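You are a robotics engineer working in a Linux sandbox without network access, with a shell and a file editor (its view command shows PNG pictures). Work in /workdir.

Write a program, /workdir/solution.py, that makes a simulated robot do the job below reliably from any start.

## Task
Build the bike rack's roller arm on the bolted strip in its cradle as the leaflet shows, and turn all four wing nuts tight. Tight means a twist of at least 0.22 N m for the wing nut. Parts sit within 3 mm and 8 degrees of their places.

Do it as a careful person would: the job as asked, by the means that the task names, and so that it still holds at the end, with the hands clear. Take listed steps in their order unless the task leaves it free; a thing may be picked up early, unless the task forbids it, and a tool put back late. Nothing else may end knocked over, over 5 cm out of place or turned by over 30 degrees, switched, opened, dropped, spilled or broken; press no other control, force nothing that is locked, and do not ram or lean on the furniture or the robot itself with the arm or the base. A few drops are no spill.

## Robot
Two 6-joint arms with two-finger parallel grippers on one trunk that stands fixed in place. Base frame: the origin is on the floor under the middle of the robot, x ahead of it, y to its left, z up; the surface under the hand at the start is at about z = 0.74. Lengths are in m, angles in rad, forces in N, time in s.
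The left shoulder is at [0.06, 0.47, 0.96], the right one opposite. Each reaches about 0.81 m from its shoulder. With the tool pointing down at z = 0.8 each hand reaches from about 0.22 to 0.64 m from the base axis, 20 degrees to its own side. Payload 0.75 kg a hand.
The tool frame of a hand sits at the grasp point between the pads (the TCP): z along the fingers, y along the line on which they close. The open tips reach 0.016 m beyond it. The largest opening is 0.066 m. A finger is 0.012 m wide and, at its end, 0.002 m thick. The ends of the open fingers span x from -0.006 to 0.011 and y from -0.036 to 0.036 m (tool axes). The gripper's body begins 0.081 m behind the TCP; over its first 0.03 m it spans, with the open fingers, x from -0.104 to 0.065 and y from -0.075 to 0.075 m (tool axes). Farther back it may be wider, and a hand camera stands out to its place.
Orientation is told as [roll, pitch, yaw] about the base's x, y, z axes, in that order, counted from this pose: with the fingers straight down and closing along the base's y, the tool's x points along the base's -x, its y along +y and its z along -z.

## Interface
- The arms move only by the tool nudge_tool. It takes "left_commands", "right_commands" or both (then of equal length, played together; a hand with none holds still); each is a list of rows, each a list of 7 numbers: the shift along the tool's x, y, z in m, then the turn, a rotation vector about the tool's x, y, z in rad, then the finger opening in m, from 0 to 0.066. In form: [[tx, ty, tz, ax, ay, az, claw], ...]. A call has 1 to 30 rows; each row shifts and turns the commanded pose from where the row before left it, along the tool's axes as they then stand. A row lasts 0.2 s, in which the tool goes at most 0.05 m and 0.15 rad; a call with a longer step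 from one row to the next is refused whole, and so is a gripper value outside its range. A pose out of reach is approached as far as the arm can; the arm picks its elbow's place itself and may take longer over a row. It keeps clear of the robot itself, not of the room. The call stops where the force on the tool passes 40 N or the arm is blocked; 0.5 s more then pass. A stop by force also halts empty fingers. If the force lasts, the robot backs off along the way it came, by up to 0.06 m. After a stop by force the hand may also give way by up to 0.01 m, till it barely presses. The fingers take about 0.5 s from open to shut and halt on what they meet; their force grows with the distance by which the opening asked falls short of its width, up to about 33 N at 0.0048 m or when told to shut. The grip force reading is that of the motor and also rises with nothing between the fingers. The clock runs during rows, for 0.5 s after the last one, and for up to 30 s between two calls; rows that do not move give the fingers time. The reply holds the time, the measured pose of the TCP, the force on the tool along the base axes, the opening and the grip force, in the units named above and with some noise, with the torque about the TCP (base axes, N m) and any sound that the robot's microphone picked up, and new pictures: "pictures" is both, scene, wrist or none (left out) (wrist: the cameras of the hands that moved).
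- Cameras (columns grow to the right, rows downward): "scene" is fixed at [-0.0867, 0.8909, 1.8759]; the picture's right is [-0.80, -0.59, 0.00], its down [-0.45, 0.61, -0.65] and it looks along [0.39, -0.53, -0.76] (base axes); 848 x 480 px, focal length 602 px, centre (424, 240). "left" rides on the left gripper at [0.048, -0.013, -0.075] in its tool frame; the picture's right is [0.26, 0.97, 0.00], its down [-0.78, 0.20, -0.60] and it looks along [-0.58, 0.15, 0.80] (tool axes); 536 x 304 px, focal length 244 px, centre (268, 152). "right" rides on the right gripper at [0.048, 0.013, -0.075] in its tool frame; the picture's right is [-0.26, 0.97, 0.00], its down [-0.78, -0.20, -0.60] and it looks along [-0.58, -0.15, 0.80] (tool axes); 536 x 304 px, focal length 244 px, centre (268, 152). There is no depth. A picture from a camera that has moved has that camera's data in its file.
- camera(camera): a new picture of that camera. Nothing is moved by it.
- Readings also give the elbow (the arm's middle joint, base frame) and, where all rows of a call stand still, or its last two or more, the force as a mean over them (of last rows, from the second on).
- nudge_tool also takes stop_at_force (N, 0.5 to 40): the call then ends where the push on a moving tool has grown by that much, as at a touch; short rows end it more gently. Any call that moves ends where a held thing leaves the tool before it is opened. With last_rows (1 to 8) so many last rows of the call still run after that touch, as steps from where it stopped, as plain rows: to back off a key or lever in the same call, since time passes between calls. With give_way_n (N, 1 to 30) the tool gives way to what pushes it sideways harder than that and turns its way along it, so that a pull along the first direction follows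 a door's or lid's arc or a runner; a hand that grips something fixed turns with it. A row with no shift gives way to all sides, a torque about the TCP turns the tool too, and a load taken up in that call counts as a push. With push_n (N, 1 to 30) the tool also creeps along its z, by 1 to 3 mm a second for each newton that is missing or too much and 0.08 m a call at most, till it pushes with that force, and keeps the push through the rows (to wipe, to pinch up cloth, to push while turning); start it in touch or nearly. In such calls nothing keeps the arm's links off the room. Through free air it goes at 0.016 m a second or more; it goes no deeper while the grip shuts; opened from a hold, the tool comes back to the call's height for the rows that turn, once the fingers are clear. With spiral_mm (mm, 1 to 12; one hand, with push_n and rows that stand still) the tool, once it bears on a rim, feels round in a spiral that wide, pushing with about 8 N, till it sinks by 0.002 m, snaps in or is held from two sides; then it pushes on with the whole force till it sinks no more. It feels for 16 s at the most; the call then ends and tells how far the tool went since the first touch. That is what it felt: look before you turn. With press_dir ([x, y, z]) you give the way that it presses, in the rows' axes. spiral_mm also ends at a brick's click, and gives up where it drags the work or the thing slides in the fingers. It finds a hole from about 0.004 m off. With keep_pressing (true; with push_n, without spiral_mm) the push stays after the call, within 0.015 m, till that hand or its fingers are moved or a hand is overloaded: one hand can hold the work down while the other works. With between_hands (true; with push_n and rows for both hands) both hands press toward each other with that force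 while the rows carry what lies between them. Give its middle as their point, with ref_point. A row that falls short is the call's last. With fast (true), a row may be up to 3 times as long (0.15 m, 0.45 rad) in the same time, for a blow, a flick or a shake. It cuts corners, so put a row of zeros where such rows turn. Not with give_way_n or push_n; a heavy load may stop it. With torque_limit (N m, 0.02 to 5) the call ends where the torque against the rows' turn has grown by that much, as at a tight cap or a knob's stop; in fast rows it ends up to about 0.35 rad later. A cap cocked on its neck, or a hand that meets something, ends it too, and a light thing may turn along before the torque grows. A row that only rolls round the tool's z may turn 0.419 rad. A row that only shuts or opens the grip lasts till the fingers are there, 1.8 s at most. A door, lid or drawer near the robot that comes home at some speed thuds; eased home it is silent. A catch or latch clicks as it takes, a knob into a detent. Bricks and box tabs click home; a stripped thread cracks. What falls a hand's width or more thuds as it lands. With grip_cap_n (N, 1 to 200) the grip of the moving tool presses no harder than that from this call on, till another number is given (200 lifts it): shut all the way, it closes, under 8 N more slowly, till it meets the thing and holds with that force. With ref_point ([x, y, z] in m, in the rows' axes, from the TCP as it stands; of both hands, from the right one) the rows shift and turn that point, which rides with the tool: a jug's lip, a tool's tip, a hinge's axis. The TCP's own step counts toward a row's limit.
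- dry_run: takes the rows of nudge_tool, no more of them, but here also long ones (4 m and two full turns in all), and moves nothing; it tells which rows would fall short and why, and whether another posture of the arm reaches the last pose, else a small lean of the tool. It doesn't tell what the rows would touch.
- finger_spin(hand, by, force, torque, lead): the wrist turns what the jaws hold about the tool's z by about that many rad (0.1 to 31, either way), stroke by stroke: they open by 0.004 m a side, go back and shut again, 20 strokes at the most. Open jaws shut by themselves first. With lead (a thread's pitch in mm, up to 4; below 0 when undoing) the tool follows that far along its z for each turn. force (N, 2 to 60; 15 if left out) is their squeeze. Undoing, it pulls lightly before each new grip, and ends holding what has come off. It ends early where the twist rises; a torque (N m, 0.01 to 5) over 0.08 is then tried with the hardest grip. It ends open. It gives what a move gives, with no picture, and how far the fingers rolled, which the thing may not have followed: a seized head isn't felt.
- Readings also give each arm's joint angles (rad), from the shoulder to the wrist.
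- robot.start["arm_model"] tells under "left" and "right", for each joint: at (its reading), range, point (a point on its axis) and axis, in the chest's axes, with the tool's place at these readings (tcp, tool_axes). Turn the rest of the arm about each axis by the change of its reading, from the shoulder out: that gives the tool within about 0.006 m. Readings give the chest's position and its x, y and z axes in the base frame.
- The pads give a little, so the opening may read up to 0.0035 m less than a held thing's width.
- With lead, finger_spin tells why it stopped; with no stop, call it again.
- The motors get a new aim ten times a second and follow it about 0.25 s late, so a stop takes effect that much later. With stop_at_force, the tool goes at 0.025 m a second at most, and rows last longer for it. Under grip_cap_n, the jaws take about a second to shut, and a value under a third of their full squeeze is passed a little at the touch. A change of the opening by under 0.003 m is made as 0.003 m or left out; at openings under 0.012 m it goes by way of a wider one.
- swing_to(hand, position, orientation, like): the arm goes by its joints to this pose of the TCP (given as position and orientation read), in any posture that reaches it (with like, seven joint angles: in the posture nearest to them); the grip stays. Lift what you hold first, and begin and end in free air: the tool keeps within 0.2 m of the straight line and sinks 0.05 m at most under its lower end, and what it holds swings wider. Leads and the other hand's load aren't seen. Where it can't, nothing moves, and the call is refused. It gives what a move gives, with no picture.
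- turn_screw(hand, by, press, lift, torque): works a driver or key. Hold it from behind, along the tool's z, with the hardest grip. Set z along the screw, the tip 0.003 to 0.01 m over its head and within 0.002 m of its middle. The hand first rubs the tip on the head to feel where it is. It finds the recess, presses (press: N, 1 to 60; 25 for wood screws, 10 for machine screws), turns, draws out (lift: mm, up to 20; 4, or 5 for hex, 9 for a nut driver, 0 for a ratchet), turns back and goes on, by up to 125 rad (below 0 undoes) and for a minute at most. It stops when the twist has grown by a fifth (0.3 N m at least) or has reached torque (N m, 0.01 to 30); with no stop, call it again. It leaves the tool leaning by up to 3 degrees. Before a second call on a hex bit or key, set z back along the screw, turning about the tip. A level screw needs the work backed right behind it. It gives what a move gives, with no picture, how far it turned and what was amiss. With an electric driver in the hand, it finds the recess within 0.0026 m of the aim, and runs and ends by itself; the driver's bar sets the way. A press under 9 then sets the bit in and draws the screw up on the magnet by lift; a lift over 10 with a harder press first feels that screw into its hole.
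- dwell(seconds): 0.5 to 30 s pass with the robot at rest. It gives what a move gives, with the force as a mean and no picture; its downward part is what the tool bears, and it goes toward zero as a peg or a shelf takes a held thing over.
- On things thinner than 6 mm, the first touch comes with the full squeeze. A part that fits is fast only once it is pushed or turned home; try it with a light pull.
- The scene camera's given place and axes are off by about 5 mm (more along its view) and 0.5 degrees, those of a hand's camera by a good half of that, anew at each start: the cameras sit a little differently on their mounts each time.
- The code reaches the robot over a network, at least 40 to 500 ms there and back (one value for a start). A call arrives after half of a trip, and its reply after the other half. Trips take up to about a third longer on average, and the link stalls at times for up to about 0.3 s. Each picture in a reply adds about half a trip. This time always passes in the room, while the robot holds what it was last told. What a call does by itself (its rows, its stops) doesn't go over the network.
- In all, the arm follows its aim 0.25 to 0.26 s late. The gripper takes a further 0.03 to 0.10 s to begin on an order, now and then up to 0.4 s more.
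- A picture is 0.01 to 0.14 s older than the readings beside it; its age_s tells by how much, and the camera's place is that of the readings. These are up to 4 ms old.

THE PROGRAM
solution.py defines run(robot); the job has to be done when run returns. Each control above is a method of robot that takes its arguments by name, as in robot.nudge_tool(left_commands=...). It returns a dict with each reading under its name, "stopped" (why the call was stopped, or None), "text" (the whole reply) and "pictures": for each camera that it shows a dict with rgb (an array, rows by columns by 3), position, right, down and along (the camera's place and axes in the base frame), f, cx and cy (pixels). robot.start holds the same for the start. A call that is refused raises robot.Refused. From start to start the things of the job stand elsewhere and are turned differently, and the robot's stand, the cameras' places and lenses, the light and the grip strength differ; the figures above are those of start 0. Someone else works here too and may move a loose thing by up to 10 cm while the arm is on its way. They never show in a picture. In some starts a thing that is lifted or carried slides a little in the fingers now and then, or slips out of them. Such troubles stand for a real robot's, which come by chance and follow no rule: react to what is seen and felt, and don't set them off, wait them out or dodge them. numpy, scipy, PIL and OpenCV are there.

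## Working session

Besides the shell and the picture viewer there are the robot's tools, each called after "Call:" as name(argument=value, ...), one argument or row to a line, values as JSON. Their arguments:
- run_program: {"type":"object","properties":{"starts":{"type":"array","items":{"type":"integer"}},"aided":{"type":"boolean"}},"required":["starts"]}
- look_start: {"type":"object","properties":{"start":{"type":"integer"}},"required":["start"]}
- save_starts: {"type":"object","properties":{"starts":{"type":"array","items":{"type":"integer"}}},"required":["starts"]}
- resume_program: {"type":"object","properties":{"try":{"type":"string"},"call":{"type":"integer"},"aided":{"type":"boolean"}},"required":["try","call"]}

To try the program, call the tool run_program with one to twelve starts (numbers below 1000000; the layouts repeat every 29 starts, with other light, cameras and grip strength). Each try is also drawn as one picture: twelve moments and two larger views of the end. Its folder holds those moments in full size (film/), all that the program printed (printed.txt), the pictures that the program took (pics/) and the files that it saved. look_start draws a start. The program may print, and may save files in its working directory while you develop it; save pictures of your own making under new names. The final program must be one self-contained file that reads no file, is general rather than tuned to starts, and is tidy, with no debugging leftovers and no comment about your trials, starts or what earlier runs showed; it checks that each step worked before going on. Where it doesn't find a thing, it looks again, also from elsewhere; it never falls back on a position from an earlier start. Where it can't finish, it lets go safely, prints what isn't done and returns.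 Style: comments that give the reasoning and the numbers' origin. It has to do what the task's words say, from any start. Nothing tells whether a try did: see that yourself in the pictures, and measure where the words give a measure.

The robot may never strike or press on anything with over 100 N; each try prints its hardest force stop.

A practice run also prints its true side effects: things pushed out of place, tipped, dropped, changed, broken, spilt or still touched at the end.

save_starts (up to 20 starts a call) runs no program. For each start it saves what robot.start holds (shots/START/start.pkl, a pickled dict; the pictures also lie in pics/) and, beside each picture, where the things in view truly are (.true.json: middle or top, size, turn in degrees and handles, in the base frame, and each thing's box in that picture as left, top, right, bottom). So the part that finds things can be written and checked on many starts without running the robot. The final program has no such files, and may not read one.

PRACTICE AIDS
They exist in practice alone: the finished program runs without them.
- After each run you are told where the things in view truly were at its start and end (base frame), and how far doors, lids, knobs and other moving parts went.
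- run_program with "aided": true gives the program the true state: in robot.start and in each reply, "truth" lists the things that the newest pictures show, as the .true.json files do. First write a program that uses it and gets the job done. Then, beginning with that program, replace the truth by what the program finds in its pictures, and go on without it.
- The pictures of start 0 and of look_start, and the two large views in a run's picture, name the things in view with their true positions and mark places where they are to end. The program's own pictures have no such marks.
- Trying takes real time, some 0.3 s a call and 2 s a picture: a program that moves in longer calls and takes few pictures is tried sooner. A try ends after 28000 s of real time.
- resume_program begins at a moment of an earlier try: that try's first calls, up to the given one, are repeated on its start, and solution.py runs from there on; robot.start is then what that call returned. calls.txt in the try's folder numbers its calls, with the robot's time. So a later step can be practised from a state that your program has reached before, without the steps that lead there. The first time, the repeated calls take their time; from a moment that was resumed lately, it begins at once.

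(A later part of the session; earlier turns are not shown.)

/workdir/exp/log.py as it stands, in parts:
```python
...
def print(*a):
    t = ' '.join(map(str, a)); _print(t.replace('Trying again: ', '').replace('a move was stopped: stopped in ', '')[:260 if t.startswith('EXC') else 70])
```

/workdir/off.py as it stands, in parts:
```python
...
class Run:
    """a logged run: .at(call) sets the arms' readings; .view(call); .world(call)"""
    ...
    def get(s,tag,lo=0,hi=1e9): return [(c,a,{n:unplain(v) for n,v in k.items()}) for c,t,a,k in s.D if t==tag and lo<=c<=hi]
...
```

Call:
run_program(
  starts=[112,113,114,115,116,117,118,119,120,121,122,123],
  aided=true,
)

```text
start 112: the program ran to its end; ended at 2608 s after 1446 calls; force stops 0; side effects: none; picture: runs/043_start112/film.png
truly, at the start (base frame, m): top strip middle [0.629, 0.068, 0.768], turned -89.0 degrees; rack roller middle [0.598, 0.388, 0.779], turned -88.0 degrees; nylon washer middle [0.458, 0.383, 0.759], turned -88.0 degrees; nylon washer middle [0.456, 0.449, 0.759], turned -88.0 degrees; short spacer middle [0.528, 0.386, 0.763], turned -88.0 degrees; rack roller middle [0.6, -0.327, 0.779], turned -90.0 degrees; nylon washer middle [0.46, -0.327, 0.759], turned -90.0 degrees; nylon washer middle [0.46, -0.393, 0.759], turned -90.0 degrees; short spacer middle [0.506, -0.431, 0.76], turned 14.0 degrees; rope pulley middle [0.581, -0.41, 0.756], turned -146.0 degrees; long spacer middle [0.6, 0.481, 0.784], turned 68.0 degrees; wing nut middle [0.518, 0.484, 0.75], turned -16.0 degrees; wing nut middle [0.338, 0.465, 0.748], turned -24.0 degrees; wing nut middle [0.501, -0.319, 0.757], turned -70.0 degrees; wing nut middle [0.38, -0.432, 0.75], turned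 20.0 degrees; bolted strip middle [0.52, 0.03, 0.823], turned -90.0 degrees
truly, at the end (base frame, m): top strip middle [0.52, 0.027, 0.861], turned -91.0 degrees; rack roller middle [0.521, 0.269, 0.818], turned -89.0 degrees; rack roller middle [0.517, -0.214, 0.818], turned -88.0 degrees; short spacer middle [0.518, -0.043, 0.797], turned 177.0 degrees; rope pulley middle [0.519, -0.042, 0.818], turned -161.0 degrees; long spacer middle [0.519, 0.029, 0.818], turned -91.0 degrees; wing nut middle [0.522, 0.269, 0.88], turned -126.0 degrees; wing nut middle [0.519, 0.028, 0.88], turned 34.0 degrees; wing nut middle [0.516, -0.214, 0.88], turned -91.0 degrees; wing nut middle [0.518, -0.042, 0.88], turned 81.0 degrees; left peg board middle [0.49, 0.418, 0.751], turned -88.0 degrees; right peg board middle [0.494, -0.359, 0.752], turned -90.0 degrees
row 1 (left hand): the held thing left the tool; the commanded pose is
The roller arm is built and its four wing nuts are tight.

start 113: the program ran to its end; ended at 1414 s after 913 calls; force stops 0; side effects: arm nut3 is still touched; picture: runs/043_start113/film.png
truly, at the start (base frame, m): top strip middle [0.624, 0.076, 0.768], turned -88.0 degrees; rack roller middle [0.432, 0.291, 0.77], turned -79.0 degrees; nylon washer middle [0.428, 0.426, 0.759], turned -92.0 degrees; nylon washer middle [0.431, 0.492, 0.759], turned -92.0 degrees; short spacer middle [0.517, 0.407, 0.763], turned 9.0 degrees; rack roller middle [0.658, -0.27, 0.758], turned -94.0 degrees; nylon washer middle [0.442, -0.276, 0.759], turned -91.0 degrees; nylon washer middle [0.441, -0.342, 0.759], turned -91.0 degrees; short spacer middle [0.607, -0.235, 0.759], turned -116.0 degrees; rope pulley middle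 [0.586, -0.389, 0.753], turned -45.0 degrees; long spacer middle [0.605, 0.575, 0.758], turned -180.0 degrees; wing nut middle [0.497, 0.452, 0.757], turned -4.0 degrees; wing nut middle [0.356, 0.534, 0.748], turned 85.0 degrees; wing nut middle [0.367, -0.23, 0.747], turned 150.0 degrees; wing nut middle [0.363, -0.362, 0.757], turned 62.0 degrees; bolted strip middle [0.52, 0.08, 0.823], turned -90.0 degrees
truly, at the end (base frame, m): top strip middle [0.518, 0.06, 0.873], turned -89.0 degrees; rack roller middle [0.514, 0.301, 0.83], turned -77.0 degrees; short spacer middle [0.518, -0.01, 0.851], turned 94.0 degrees; rack roller middle [0.521, -0.182, 0.83], turned -130.0 degrees; short spacer middle [0.518, -0.01, 0.809], turned -124.0 degrees; rope pulley middle [0.518, -0.01, 0.83], turned 121.0 degrees; long spacer middle [0.518, 0.059, 0.83], turned 171.0 degrees; wing nut middle [0.515, 0.301, 0.892], turned -134.0 degrees; wing nut middle [0.356, 0.535, 0.748], turned 83.0 degrees; wing nut middle [0.367, -0.23, 0.747], turned 150.0 degrees; wing nut middle [0.461, -0.226, 1.093], turned -76.0 degrees; right peg board middle [0.477, -0.309, 0.752], turned -91.0 degrees; left peg board middle [0.463, 0.459, 0.751], turned -92.0 degrees; bolted strip middle [0.517, 0.059, 0.835], turned -89.0 degrees
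the washer does not sit in the fingers as it should.
row 3 (right hand): the held thing left the tool; the commanded pose i
a bolt is not to be seen where it was.
there is no free place for the wing nut.
there is no free place for the wing nut.
there is no free place for the wing nut.
there is no free place for the wing nut.
there is no free place for the wing nut.
there is no free place for the wing nut.
there is no free place for the wing nut.
there is no free place for the wing nut.
there is no free place for the wing nut.
there is no free place for the wing nut.
there is no free place for the wing nut.
there is no free place for the wing nut.
there is no free place for the wing nut.
there is no free place for the wing nut.
there is no free place for the wing nut.
there is no free place for the wing nut.
there is no free place for the wing nut.
there is no free place for the wing nut.
there is no free place for the wing nut.
there is no free place for the wing nut.
there is no free place for the wing nut.
there is no free place for the wing nut.
there is no free place for the wing nut.
Giving up: no wing nut could be brought onto bolt 4. Not done: wing nu
The hands could not be taken clear: there is no free place for the win

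start 114: the program ran to its end; ended at 3230 s after 1517 calls; force stops 0; side effects: none; picture: runs/043_start114/film.png
truly, at the start (base frame, m): top strip middle [0.523, 0.116, 0.768], turned -88.0 degrees; rack roller middle [0.327, 0.338, 0.77], turned -56.0 degrees; nylon washer middle [0.36, 0.437, 0.759], turned -90.0 degrees; nylon washer middle [0.36, 0.503, 0.759], turned -90.0 degrees; short spacer middle [0.422, 0.41, 0.763], turned 150.0 degrees; rack roller middle [0.521, -0.297, 0.779], turned -179.0 degrees; nylon washer middle [0.36, -0.277, 0.759], turned -90.0 degrees; nylon washer middle [0.36, -0.343, 0.759], turned -90.0 degrees; short spacer middle [0.439, -0.238, 0.76], turned 99.0 degrees; rope pulley middle [0.551, -0.361, 0.753], turned 25.0 degrees; long spacer middle [0.285, 0.41, 0.784], turned -46.0 degrees; wing nut middle [0.425, 0.519, 0.757], turned -4.0 degrees; wing nut middle [0.254, 0.53, 0.757], turned -96.0 degrees; wing nut middle [0.461, -0.294, 0.757], turned 167.0 degrees; wing nut middle [0.471, -0.341, 0.757], turned 12.0 degrees; bolted strip middle [0.42, 0.08, 0.823], turned -90.0 degrees
truly, at the end (base frame, m): top strip middle [0.42, 0.082, 0.861], turned -90.0 degrees; rack roller middle [0.421, 0.322, 0.818], turned -57.0 degrees; rack roller middle [0.418, -0.16, 0.818], turned -176.0 degrees; rope pulley middle [0.419, 0.011, 0.818], turned 34.0 degrees; wing nut middle [0.421, 0.322, 0.88], turned -134.0 degrees; wing nut middle [0.42, 0.081, 0.88], turned 53.0 degrees; wing nut middle [0.419, -0.161, 0.88], turned 113.0 degrees; wing nut middle [0.419, 0.011, 0.88], turned -100.0 degrees; left peg board middle [0.405, 0.472, 0.751], turned -94.0 degrees; right peg board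 middle [0.394, -0.309, 0.752], turned -90.0 degrees
row 1 (right hand): the held thing left the tool; the commanded pose i
row 1 (right hand): the held thing left the tool; the commanded pose i
the fingers closed to 0.0105 m on a wing nut.
the fingers met something on their way to a wing nut.
the wing nut has slipped out of the left hand.
The roller arm is built and its four wing nuts are tight.

start 115: the program ran to its end; ended at 2611 s after 1610 calls; force stops 0; side effects: none; picture: runs/043_start115/film.png
truly, at the start (base frame, m): top strip middle [0.63, -0.07, 0.768], turned -90.0 degrees; rack roller middle [0.522, 0.268, 0.779], turned -85.0 degrees; nylon washer middle [0.461, 0.292, 0.759], turned -88.0 degrees; nylon washer middle [0.459, 0.358, 0.759], turned -88.0 degrees; short spacer middle [0.401, 0.197, 0.754], turned -129.0 degrees; rack roller middle [0.633, -0.452, 0.779], turned 38.0 degrees; nylon washer middle [0.472, -0.429, 0.759], turned -90.0 degrees; nylon washer middle [0.472, -0.495, 0.759], turned -90.0 degrees; short spacer middle [0.539, -0.462, 0.763], turned -17.0 degrees; rope pulley middle [0.58, -0.54, 0.753], turned 171.0 degrees; long spacer middle [0.574, 0.361, 0.784], turned 138.0 degrees; wing nut middle [0.36, 0.344, 0.757], turned -61.0 degrees; wing nut middle [0.512, 0.371, 0.757], turned -179.0 degrees; wing nut middle [0.42, -0.441, 0.757], turned -149.0 degrees; wing nut middle [0.356, -0.409, 0.748], turned -124.0 degrees; bolted strip middle [0.52, -0.07, 0.823], turned -90.0 degrees
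truly, at the end (base frame, m): top strip middle [0.517, -0.069, 0.861], turned -91.0 degrees; rack roller middle [0.52, 0.172, 0.818], turned -86.0 degrees; short spacer middle [0.516, -0.139, 0.839], turned -23.0 degrees; rack roller middle [0.515, -0.311, 0.818], turned 39.0 degrees; short spacer middle [0.516, -0.14, 0.797], turned -23.0 degrees; rope pulley middle [0.516, -0.14, 0.818], turned -75.0 degrees; long spacer middle [0.517, -0.069, 0.818], turned 162.0 degrees; wing nut middle [0.514, -0.311, 0.88], turned 141.0 degrees; wing nut middle [0.52, 0.172, 0.88], turned -119.0 degrees; wing nut middle [0.517, -0.07, 0.88], turned 86.0 degrees; wing nut middle [0.516, -0.14, 0.88], turned 61.0 degrees; right peg board middle [0.512, -0.463, 0.752], turned -90.0 degrees; left peg board middle [0.495, 0.327, 0.751], turned -88.0 degrees
row 7 (right hand): the held thing left the tool; the commanded pose i
the wing nut does not sit in the fingers as it should.
a bolt is not to be seen where it was.
a bolt is not to be seen where it was.
The roller arm is built and its four wing nuts are tight.

start 116: the program ran to its end; ended at 2748 s after 1474 calls; force stops 0; side effects: none; picture: runs/043_start116/film.png
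truly, at the start (base frame, m): top strip middle [0.621, 0.089, 0.768], turned -85.0 degrees; rack roller middle [0.412, 0.369, 0.77], turned -62.0 degrees; nylon washer middle [0.46, 0.487, 0.759], turned -90.0 degrees; nylon washer middle [0.46, 0.553, 0.759], turned -90.0 degrees; short spacer middle [0.401, 0.44, 0.759], turned 73.0 degrees; rack roller middle [0.69, -0.195, 0.758], turned -93.0 degrees; nylon washer middle [0.46, -0.227, 0.759], turned -90.0 degrees; nylon washer middle [0.46, -0.293, 0.759], turned -90.0 degrees; short spacer middle [0.524, -0.202, 0.763], turned -54.0 degrees; rope pulley middle [0.571, -0.308, 0.756], turned 150.0 degrees; long spacer middle [0.692, 0.523, 0.758], turned -102.0 degrees; wing nut middle [0.542, 0.552, 0.757], turned 140.0 degrees; wing nut middle [0.369, 0.597, 0.748], turned -142.0 degrees; wing nut middle [0.396, -0.187, 0.748], turned 28.0 degrees; wing nut middle [0.357, -0.275, 0.757], turned 25.0 degrees; bolted strip middle [0.52, 0.13, 0.823], turned -90.0 degrees
truly, at the end (base frame, m): top strip middle [0.521, 0.13, 0.861], turned -90.0 degrees; rack roller middle [0.522, 0.373, 0.818], turned -61.0 degrees; short spacer middle [0.519, 0.06, 0.797], turned 157.0 degrees; rack roller middle [0.519, -0.111, 0.818], turned -180.0 degrees; short spacer middle [0.521, 0.061, 0.839], turned -82.0 degrees; rope pulley middle [0.521, 0.061, 0.818], turned 127.0 degrees; long spacer middle [0.521, 0.131, 0.818], turned 66.0 degrees; wing nut middle [0.522, 0.372, 0.88], turned -114.0 degrees; wing nut middle [0.519, -0.111, 0.88], turned 112.0 degrees; wing nut middle [0.52, 0.061, 0.88], turned 18.0 degrees; wing nut middle [0.52, 0.131, 0.88], turned 147.0 degrees; left peg board middle [0.495,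 0.52, 0.751], turned -90.0 degrees
the fingers closed to 0.0102 m on a wing nut.
row 1 (left hand): the held thing left the tool; the commanded pose is
The roller arm is built and its four wing nuts are tight.

start 117: the program ran to its end; ended at 2480 s after 1414 calls; force stops 0; side effects: none; picture: runs/043_start117/film.png
truly, at the start (base frame, m): top strip middle [0.573, -0.004, 0.768], turned -86.0 degrees; rack roller middle [0.393, 0.307, 0.77], turned 65.0 degrees; nylon washer middle [0.41, 0.387, 0.759], turned -90.0 degrees; nylon washer middle [0.41, 0.453, 0.759], turned -90.0 degrees; short spacer middle [0.454, 0.391, 0.763], turned 0.0 degrees; rack roller middle [0.471, -0.396, 0.779], turned -73.0 degrees; nylon washer middle [0.421, -0.338, 0.759], turned -86.0 degrees; nylon washer middle [0.426, -0.404, 0.759], turned -86.0 degrees; short spacer middle [0.491, -0.333, 0.763], turned -86.0 degrees; rope pulley middle [0.554, -0.398, 0.756], turned 74.0 degrees; long spacer middle [0.459, 0.469, 0.784], turned -11.0 degrees; wing nut middle [0.346, 0.476, 0.757], turned -63.0 degrees; wing nut middle [0.309, 0.348, 0.75], turned -8.0 degrees; wing nut middle [0.359, -0.291, 0.747], turned 180.0 degrees; wing nut middle [0.357, -0.409, 0.76], turned -176.0 degrees; bolted strip middle [0.47, 0.03, 0.823], turned -90.0 degrees
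truly, at the end (base frame, m): top strip middle [0.469, 0.029, 0.861], turned -91.0 degrees; rack roller middle [0.47, 0.272, 0.818], turned 71.0 degrees; rack roller middle [0.466, -0.21, 0.818], turned -68.0 degrees; rope pulley middle [0.468, -0.039, 0.818], turned 134.0 degrees; wing nut middle [0.469, 0.03, 0.88], turned -3.0 degrees; wing nut middle [0.468, -0.04, 0.88], turned -116.0 degrees; wing nut middle [0.467, -0.211, 0.88], turned 89.0 degrees; wing nut middle [0.471, 0.272, 0.88], turned -141.0 degrees; left peg board middle [0.447, 0.419, 0.751], turned -90.0 degrees; right peg board middle [0.458, -0.37, 0.752], turned -86.0 degrees
The roller arm is built and its four wing nuts are tight.

start 118: the program ran to its end; ended at 2725 s after 1416 calls; force stops 0; side effects: none; picture: runs/043_start118/film.png
truly, at the start (base frame, m): top strip middle [0.581, 0.102, 0.768], turned -93.0 degrees; rack roller middle [0.569, 0.429, 0.779], turned -69.0 degrees; nylon washer middle [0.41, 0.437, 0.759], turned -90.0 degrees; nylon washer middle [0.41, 0.503, 0.759], turned -90.0 degrees; short spacer middle [0.48, 0.437, 0.763], turned -90.0 degrees; rack roller middle [0.581, -0.268, 0.779], turned 148.0 degrees; nylon washer middle [0.412, -0.273, 0.759], turned -87.0 degrees; nylon washer middle [0.415, -0.339, 0.759], turned -87.0 degrees; short spacer middle [0.482, -0.27, 0.763], turned -87.0 degrees; rope pulley middle [0.52, -0.375, 0.753], turned -22.0 degrees; long spacer middle [0.486, 0.517, 0.784], turned 24.0 degrees; wing nut middle [0.288, 0.498, 0.747], turned -101.0 degrees; wing nut middle [0.354, 0.52, 0.757], turned 171.0 degrees; wing nut middle [0.364, -0.244, 0.75], turned 14.0 degrees; wing nut middle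 [0.331, -0.317, 0.757], turned 172.0 degrees; bolted strip middle [0.47, 0.08, 0.823], turned -90.0 degrees
truly, at the end (base frame, m): top strip middle [0.47, 0.079, 0.861], turned -90.0 degrees; rack roller middle [0.472, 0.321, 0.818], turned -67.0 degrees; short spacer middle [0.47, 0.01, 0.839], turned 40.0 degrees; rack roller middle [0.47, -0.161, 0.818], turned 148.0 degrees; short spacer middle [0.469, 0.01, 0.797], turned 135.0 degrees; rope pulley middle [0.469, 0.01, 0.818], turned 89.0 degrees; long spacer middle [0.47, 0.08, 0.818], turned 30.0 degrees; wing nut middle [0.47, 0.01, 0.88], turned 2.0 degrees; wing nut middle [0.47, 0.08, 0.88], turned 53.0 degrees; wing nut middle [0.47, -0.161, 0.88], turned 91.0 degrees; wing nut middle [0.47, 0.322, 0.88], turned -102.0 degrees; left peg board middle [0.443, 0.47, 0.751], turned -90.0 degrees; right peg board middle [0.446, -0.305, 0.752], turned -87.0 degrees
the long spacer has slipped out of the left hand.
The roller arm is built and its four wing nuts are tight.

start 119: the program ran to its end; ended at 3260 s after 1917 calls; force stops 1, the hardest at 46 N; side effects: none; picture: runs/043_start119/film.png
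truly, at the start (base frame, m): top strip middle [0.63, 0.063, 0.768], turned -84.0 degrees; rack roller middle [0.6, 0.387, 0.779], turned -90.0 degrees; nylon washer middle [0.46, 0.387, 0.759], turned -90.0 degrees; nylon washer middle [0.46, 0.453, 0.759], turned -90.0 degrees; short spacer middle [0.408, 0.281, 0.754], turned 114.0 degrees; rack roller middle [0.617, -0.316, 0.779], turned -5.0 degrees; nylon washer middle [0.46, -0.327, 0.759], turned -90.0 degrees; nylon washer middle [0.46, -0.393, 0.759], turned -90.0 degrees; short spacer middle [0.53, -0.327, 0.763], turned -90.0 degrees; rope pulley middle [0.558, -0.414, 0.756], turned 16.0 degrees; long spacer middle [0.668, 0.539, 0.758], turned -28.0 degrees; wing nut middle [0.408, 0.443, 0.757], turned -25.0 degrees; wing nut middle [0.522, 0.467, 0.757], turned -138.0 degrees; wing nut middle [0.65, -0.367, 0.748], turned 8.0 degrees; wing nut middle [0.352, -0.438, 0.748], turned -131.0 degrees; bolted strip middle [0.52, 0.03, 0.823], turned -90.0 degrees
truly, at the end (base frame, m): top strip middle [0.519, 0.039, 0.861], turned -90.0 degrees; rack roller middle [0.521, 0.28, 0.818], turned -89.0 degrees; short spacer middle [0.517, -0.03, 0.839], turned -41.0 degrees; rack roller middle [0.518, -0.203, 0.818], turned -1.0 degrees; short spacer middle [0.519, -0.03, 0.797], turned -116.0 degrees; rope pulley middle [0.518, -0.03, 0.818], turned 4.0 degrees; long spacer middle [0.519, 0.038, 0.818], turned -69.0 degrees; wing nut middle [0.518, -0.031, 0.88], turned -130.0 degrees; wing nut middle [0.519, 0.039, 0.88], turned 135.0 degrees; wing nut middle [0.517, -0.202, 0.88], turned 89.0 degrees; wing nut middle [0.52, 0.281, 0.88], turned -138.0 degrees; left peg board middle [0.494, 0.42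, 0.751], turned -90.0 degrees; right peg board middle [0.498, -0.36, 0.752], turned -90.0 degrees
row 7 (left hand): the held thing left the tool; the commanded pose is
row 1 (left hand): the force on the tool passed its limit at 46 N (the
a bolt is not to be seen where it was.
a bolt is not to be seen where it was.
row 3 (right hand): the held thing left the tool; the commanded pose i
a bolt is not to be seen where it was.
the wing nut is not to be seen on its bolt.
the wing nut is not to be seen on its bolt.
the wing nut is not to be seen on its bolt.
The roller arm is built and its four wing nuts are tight.

start 120: the program ran to its end; ended at 3282 s after 1942 calls; force stops 0; side effects: none; picture: runs/043_start120/film.png
truly, at the start (base frame, m): top strip middle [0.623, 0.107, 0.768], turned -87.0 degrees; rack roller middle [0.426, 0.385, 0.77], turned -80.0 degrees; nylon washer middle [0.46, 0.487, 0.759], turned -90.0 degrees; nylon washer middle [0.46, 0.553, 0.759], turned -90.0 degrees; short spacer middle [0.586, 0.449, 0.76], turned 106.0 degrees; rack roller middle [0.38, -0.187, 0.779], turned -1.0 degrees; nylon washer middle [0.468, -0.218, 0.759], turned -92.0 degrees; short spacer middle [0.518, -0.197, 0.763], turned -179.0 degrees; rope pulley middle [0.364, -0.25, 0.756], turned -108.0 degrees; long spacer middle [0.535, 0.56, 0.784], turned 26.0 degrees; wing nut middle [0.546, 0.504, 0.757], turned 170.0 degrees; wing nut middle [0.39, 0.553, 0.76], turned -180.0 degrees; wing nut middle [0.655, -0.3, 0.748], turned -54.0 degrees; wing nut middle [0.398, -0.319, 0.75], turned 178.0 degrees; bolted strip middle [0.52, 0.13, 0.823], turned -90.0 degrees; arm cradle middle [0.52, 0.13, 0.76], turned -90.0 degrees
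truly, at the end (base frame, m): top strip middle [0.513, 0.129, 0.861], turned -92.0 degrees; rack roller middle [0.52, 0.372, 0.818], turned -85.0 degrees; short spacer middle [0.511, 0.06, 0.797], turned -152.0 degrees; short spacer middle [0.512, 0.06, 0.839], turned 139.0 degrees; rope pulley middle [0.511, 0.06, 0.818], turned 30.0 degrees; long spacer middle [0.513, 0.129, 0.818], turned 43.0 degrees; wing nut middle [0.514, 0.13, 0.88], turned 56.0 degrees; wing nut middle [0.522, 0.371, 0.88], turned -168.0 degrees; wing nut middle [0.512, 0.06, 0.88], turned 157.0 degrees; wing nut middle [0.506, -0.111, 0.88], turned 88.0 degrees; left peg board middle [0.494, 0.52, 0.751], turned -90.0 degrees
row 10 (left hand): the held thing left the tool; the commanded pose i
row 10 (left hand): the held thing left the tool; the commanded pose i
The roller arm is built and its four wing nuts are tight.

start 121: the program ran to its end; ended at 2261 s after 1372 calls; force stops 0; side effects: none; picture: runs/043_start121/film.png
truly, at the start (base frame, m): top strip middle [0.622, -0.053, 0.768], turned -89.0 degrees; rack roller middle [0.433, 0.184, 0.77], turned 93.0 degrees; nylon washer middle [0.46, 0.287, 0.759], turned -90.0 degrees; nylon washer middle [0.46, 0.353, 0.759], turned -90.0 degrees; short spacer middle [0.54, 0.249, 0.761], turned -70.0 degrees; rack roller middle [0.424, -0.42, 0.779], turned 96.0 degrees; nylon washer middle [0.47, -0.421, 0.759], turned -93.0 degrees; nylon washer middle [0.467, -0.487, 0.759], turned -93.0 degrees; short spacer middle [0.54, -0.424, 0.763], turned -93.0 degrees; rope pulley middle [0.537, -0.49, 0.764], turned -93.0 degrees; long spacer middle [0.682, 0.32, 0.758], turned -93.0 degrees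; wing nut middle [0.391, 0.342, 0.757], turned -166.0 degrees; wing nut middle [0.543, 0.36, 0.757], turned 180.0 degrees; wing nut middle [0.64, -0.471, 0.757], turned -10.0 degrees; wing nut middle [0.374, -0.469, 0.757], turned -43.0 degrees; bolted strip middle [0.52, -0.07, 0.823], turned -90.0 degrees
truly, at the end (base frame, m): top strip middle [0.519, -0.071, 0.861], turned -90.0 degrees; rack roller middle [0.52, 0.17, 0.818], turned 92.0 degrees; short spacer middle [0.518, -0.14, 0.839], turned 120.0 degrees; rack roller middle [0.518, -0.312, 0.818], turned 98.0 degrees; short spacer middle [0.518, -0.141, 0.797], turned -157.0 degrees; rope pulley middle [0.518, -0.141, 0.818], turned 68.0 degrees; long spacer middle [0.518, -0.07, 0.818], turned -14.0 degrees; wing nut middle [0.518, -0.312, 0.88], turned -91.0 degrees; wing nut middle [0.52, 0.171, 0.88], turned -133.0 degrees; wing nut middle [0.519, -0.14, 0.88], turned -109.0 degrees; wing nut middle [0.519, -0.07, 0.88], turned 64.0 degrees; right peg board middle [0.487, -0.45, 0.752], turned -91.0 degrees; left peg board middle [0.492, 0.32, 0.751], turned -90.0 degrees
The roller arm is built and its four wing nuts are tight.

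start 122: the program ran to its end; ended at 2947 s after 1722 calls; force stops 0; side effects: none; picture: runs/043_start122/film.png
truly, at the start (base frame, m): top strip middle [0.58, -0.052, 0.768], turned -89.0 degrees; rack roller middle [0.553, 0.333, 0.779], turned -92.0 degrees; nylon washer middle [0.413, 0.339, 0.759], turned -92.0 degrees; nylon washer middle [0.416, 0.405, 0.759], turned -92.0 degrees; short spacer middle [0.498, 0.31, 0.763], turned -78.0 degrees; rack roller middle [0.537, -0.402, 0.779], turned -97.0 degrees; nylon washer middle [0.398, -0.385, 0.759], turned -97.0 degrees; nylon washer middle [0.39, -0.451, 0.759], turned -97.0 degrees; short spacer middle [0.521, -0.462, 0.763], turned -30.0 degrees; rope pulley middle [0.458, -0.415, 0.761], turned -109.0 degrees; long spacer middle [0.505, 0.427, 0.784], turned -7.0 degrees; wing nut middle [0.313, 0.356, 0.757], turned -174.0 degrees; wing nut middle [0.372, 0.362, 0.757], turned -152.0 degrees; wing nut middle [0.433, -0.497, 0.748], turned 144.0 degrees; wing nut middle [0.351, -0.459, 0.757], turned 86.0 degrees; bolted strip middle [0.47, -0.02, 0.823], turned -90.0 degrees
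truly, at the end (base frame, m): top strip middle [0.468, -0.021, 0.861], turned -90.0 degrees; rack roller middle [0.47, 0.219, 0.818], turned -95.0 degrees; short spacer middle [0.47, -0.091, 0.839], turned -22.0 degrees; rack roller middle [0.469, -0.263, 0.818], turned 99.0 degrees; short spacer middle [0.47, -0.091, 0.797], turned 24.0 degrees; rope pulley middle [0.47, -0.091, 0.818], turned 120.0 degrees; long spacer middle [0.469, -0.02, 0.818], turned 167.0 degrees; wing nut middle [0.47, 0.22, 0.88], turned -148.0 degrees; wing nut middle [0.469, -0.021, 0.88], turned 110.0 degrees; wing nut middle [0.469, -0.091, 0.88], turned 64.0 degrees; right peg board middle [0.428, -0.421, 0.752], turned -97.0 degrees; left peg board middle [0.481, 0.364, 0.751], turned -88.0 degrees
the roller has slipped out of the right hand.
a bolt is not to be seen where it was.
row 5 (right hand): the held thing left the tool; the commanded pose i
the wing nut has slipped out of the left hand.
row 6 (right hand): the held thing left the tool; the commanded pose i
row 3 (right hand): the held thing left the tool; the commanded pose i
The roller arm is built and its four wing nuts are tight.

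start 123: the program ran to its end; ended at 3225 s after 1549 calls; force stops 0; side effects: none; picture: runs/043_start123/film.png
truly, at the start (base frame, m): top strip middle [0.579, 0.104, 0.768], turned -89.0 degrees; rack roller middle [0.386, 0.339, 0.77], turned 15.0 degrees; nylon washer middle [0.395, 0.425, 0.759], turned -89.0 degrees; nylon washer middle [0.394, 0.491, 0.759], turned -89.0 degrees; short spacer middle [0.514, 0.423, 0.763], turned -99.0 degrees; rack roller middle [0.578, -0.29, 0.779], turned -90.0 degrees; nylon washer middle [0.438, -0.291, 0.759], turned -90.0 degrees; nylon washer middle [0.438, -0.357, 0.759], turned -90.0 degrees; short spacer middle [0.508, -0.291, 0.763], turned -90.0 degrees; rope pulley middle [0.508, -0.357, 0.764], turned -90.0 degrees; long spacer middle [0.463, 0.5, 0.784], turned 124.0 degrees; wing nut middle [0.276, 0.403, 0.748], turned 39.0 degrees; wing nut middle [0.335, 0.47, 0.757], turned -122.0 degrees; wing nut middle [0.597, -0.356, 0.757], turned -23.0 degrees; wing nut middle [0.326, -0.302, 0.748], turned 75.0 degrees; bolted strip middle [0.47, 0.08, 0.823], turned -90.0 degrees
truly, at the end (base frame, m): top strip middle [0.469, 0.076, 0.861], turned -91.0 degrees; rack roller middle [0.469, 0.318, 0.818], turned 8.0 degrees; short spacer middle [0.468, 0.006, 0.797], turned 22.0 degrees; rack roller middle [0.467, -0.166, 0.818], turned -85.0 degrees; short spacer middle [0.468, 0.006, 0.839], turned -164.0 degrees; rope pulley middle [0.469, 0.007, 0.818], turned 162.0 degrees; long spacer middle [0.469, 0.076, 0.818], turned 135.0 degrees; wing nut middle [0.468, 0.007, 0.88], turned 65.0 degrees; wing nut middle [0.467, -0.165, 0.88], turned 89.0 degrees; wing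 nut middle [0.47, 0.318, 0.88], turned -117.0 degrees; wing nut middle [0.469, 0.077, 0.88], turned 145.0 degrees; left peg board middle [0.433, 0.462, 0.751], turned -89.0 degrees; right peg board middle [0.468, -0.324, 0.752], turned -89.0 degrees
the wing nut has slipped out of the left hand.
row 1 (left hand): the held thing left the tool; the commanded pose is
row 13 (left hand): the held thing left the tool; the commanded pose i
the wing nut has slipped out of the left hand.
The roller arm is built and its four wing nuts are tight.
```

```bash
cd /workdir; awk '{if($2>m)m=$2}END{print "max used MB",m}' /tmp/memlog.txt; python3 d.py 043_start113 trouble,move,cradle,"strip found","strip down",pressed,lowered | cut -c1-170 | awk '!s[$2 $3 $4 $5 $6 $7 $8]++' | tail -42; cat > t109.py <<'E'
# how the bolted strip and cradle truly moved
from off import *
import sys
R=Run(sys.argv[1]); last={}
for c,(n,kw,r) in enumerate(R.L):
    for t in r.get('truth',[]):
        if t['name'] in('bolted strip','arm cradle','top strip')[:int(sys.argv[2]) if len(sys.argv)>2 else 2]:
            v=np.r_[t['centre'],t['yaw']/1000,t.get('tilt',0)/1000]
            if t['name'] not in last or np.abs(v-last[t['name']]).max()>0.0025: print(c,t['name'],(v*1000).round()); last[t['name']]=v
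E
python3 t109.py 043_start113
```

```text
max used MB 2984
66 move washer 0 left cost=0.00 at=[0.437 0.483 0.760]t0 stop=None tool=[0.439 0.482 0.771]t180
91 pressed washer depth=[12.4] off=[1.2 -0.2 -6.9] tilt=0.11
101 move washer 3 right cost=0.00 at=[0.436 -0.350 0.760]t0 stop=None tool=[0.433 -0.349 0.771]t180
126 pressed washer depth=[14.3] off=[-0.7 0.1 -8.8] tilt=0.02
135 move short spacer 2 right cost=0.57 at=[0.603 -0.246 0.759]t18 stop=None tool=[0.604 -0.248 0.763]t168
159 pressed short spacer depth=[8.1] off=[-1.3 -0.2 8.9] tilt=0.01
169 move roller 0 left cost=0.00 at=[0.435 0.283 0.769]t0 stop=None tool=[0.438 0.281 0.787]t180
194 pressed roller depth=[10.5] off=[0.5 1.3 22.5] tilt=0.02
205 move roller 3 right cost=0.60 at=[0.654 -0.282 0.757]t90 stop=None tool=[0.640 -0.281 0.761]t150
231 pressed roller depth=[11.1] off=[-0.8 0.3 21.9] tilt=0.00
241 move pulley 2 right cost=0.18 at=[0.580 -0.399 0.753]t11 stop=None tool=[0.580 -0.392 0.762]t161
266 pressed pulley depth=[12.4] off=[-2.7 -1.0 -2.4] tilt=0.00
275 move washer 0 left cost=0.00 at=[0.434 0.418 0.760]t0 stop=None tool=[0.433 0.415 0.770]t180
301 pressed washer depth=[12.7] off=[0.9 1.4 -7.2] tilt=0.02
307 move washer 3 right cost=0.00 at=[0.438 -0.285 0.760]t0 stop=None tool=[0.441 -0.285 0.771]t180
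329 trouble the washer does not sit in the fingers as it should
345 move washer 3 right cost=0.98 at=[0.412 -0.183 0.742]t0 stop=None tool=[0.410 -0.180 0.756]t180
370 pressed washer depth=[18.5] off=[-1.2 -0.2 -13.0] tilt=0.08
375 move short spacer 2 left cost=0.32 at=[0.522 0.398 0.763]t0 stop=None tool=[0.523 0.401 0.766]t150
403 pressed short spacer depth=[11.3] off=[-0.5 -0.2 5.7] tilt=0.01
411 move long spacer 1 left cost=1.28 at=[0.612 0.564 0.758]t90 stop=None tool=[0.613 0.544 0.761]t156
436 pressed long spacer depth=[12.5] off=[0.4 1.2 26.0] tilt=0.01
486 pressed top strip depth=[10.0] off=[0.5 0.8 0.5 0.2 1.8 -1.3] tilt=0.07
488 lowered off=[1.6 0.7]
496 strip down share=0.66 now=[0.0 -0.0 -1.3][0 -0 -0]
497 strip down share=0.76 now=[-0.1 1.0 -3.1][0 0 -0]
497 move wing nut 0 left cost=2.40 at=[0.502 0.442 0.757]t90 stop=[0.411 0.072 0.753]t34 tool=[0.502 0.439 0.767]t172
527 move wing nut 0 left cost=0.00 at=[0.408 0.080 0.751]t0 stop=None tool=[0.408 0.074 0.762]t180
533 move wing nut 0 left cost=0.10 at=[0.408 0.082 0.751]t0 stop=None tool=[0.408 0.085 0.765]t180
558 pressed wing nut depth=[5.3] off=[0.2 -0.8 8.7] tilt=0.02
709 move wing nut 3 right cost=2.76 at=[0.358 -0.369 0.757]t90 stop=None tool=[0.369 -0.375 0.765]t127
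737 pressed wing nut depth=[4.0] off=[0.1 1.0 10.0] tilt=0.01
738 trouble a move was stopped: stopped in row 3 (right hand): the held thing left the tool; the commanded pose is now the measured one
755 move wing nut 3 right cost=0.56 at=[0.408 -0.178 0.752]t9 stop=None tool=[0.408 -0.172 0.766]t171
785 pressed wing nut depth=[5.2] off=[3.3 -2.3 8.8] tilt=0.06
787 pressed wing nut depth=[1.7] off=[1.7 -2.6 12.3] tilt=0.17
803 pressed wing nut depth=[-2.8] off=[5.2 -2.8 16.8] tilt=0.02
822 pressed wing nut depth=[-5.0] off=[5.8 0.5 19.0] tilt=0.03
829 trouble a bolt is not to be seen where it was
831 trouble there is no free place for the wing nut
0 bolted strip [520.  80. 823. -90.   0.]
64 arm cradle [520.  80. 760. -90.   0.]
741 bolted strip [517.  80. 830. -90.   2.]
742 bolted strip [517.  74. 845. -91.   6.]
743 bolted strip [522.  71. 830. -91.   5.]
788 bolted strip [519.  71. 831. -90.   2.]
802 bolted strip [521.  70. 836. -90.   0.]
811 bolted strip [518.  62. 836. -90.   0.]
812 bolted strip [519.  59. 835. -90.   0.]
821 bolted strip [521.  59. 836. -90.   3.]
823 bolted strip [517.  59. 835. -89.   0.]
```

```bash
cd /workdir; ls; wc -l src/*.py; cat final.sh; cat b.sh; ls runs 2>/dev/null | tail -5
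```

```text
__pycache__
b.sh
bak
cache
d.py
dev.py
exp
final.sh
mem.py
mont.py
off.py
par.sh
pics
prof.py
replay.py
runs
shots
solution.py
src
start0
sub.py
t10.py
t100.py
t101.py
t102.py
t103.py
t104.py
t105.py
t106.py
t107.py
t108.py
t109.py
t11.py
t12.py
t13.py
t14.py
t15.py
t16.py
t17.py
t18.py
t19.py
t20.py
t21.py
t22.py
t23.py
t24.py
t25.py
t26.py
t27.py
t28.py
t29.py
t30.py
t31.py
t32.py
t33.py
t34.py
t35.py
t36.py
t37.py
t38.py
t39.py
t40.py
t41.py
t42.py
t43.py
t44.py
t45.py
t46.py
t47.py
t48.py
t49.py
t50.py
t51.py
t52.py
t53.py
t54.py
t55.py
t56.py
t57.py
t58.py
t59.py
t60.py
t61.py
t62.py
t63.py
t64.py
t65.py
t66.py
t67.py
t68.py
t69.py
t70.py
t71.py
t72.py
t73.py
t74.py
t75.py
t76.py
t77.py
t78.py
t79.py
t8.py
t80.py
t81.py
t82.py
t83.py
t84.py
t85.py
t86.py
t87.py
t88.py
t89.py
t9.py
t90.py
t91.py
t92.py
t93.py
t94.py
t95.py
t96.py
t97.py
t98.py
t99.py
wrap.py
   133 src/01_base.py
   115 src/02_solid.py
   270 src/03_arm.py
   134 src/04_view.py
   301 src/05_bench.py
   109 src/06_fit.py
   110 src/07_parts.py
   173 src/08_world.py
   317 src/09_plan.py
   276 src/10_find.py
   568 src/11_work.py
   180 src/12_strip.py
   173 src/13_nuts.py
    50 src/14_run.py
  2909 total
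#!/bin/bash
cat src/*.py | grep -v '^\s*dbg(' > solution.py && python3 -m py_compile solution.py && echo built final && wc -l solution.py && grep -c dbg solution.py
#!/bin/bash
cat src/*.py exp/log.py exp/common.py exp/$1.py > solution.py && python3 -m py_compile solution.py && echo built $1
043_start119
043_start120
043_start121
043_start122
043_start123
```

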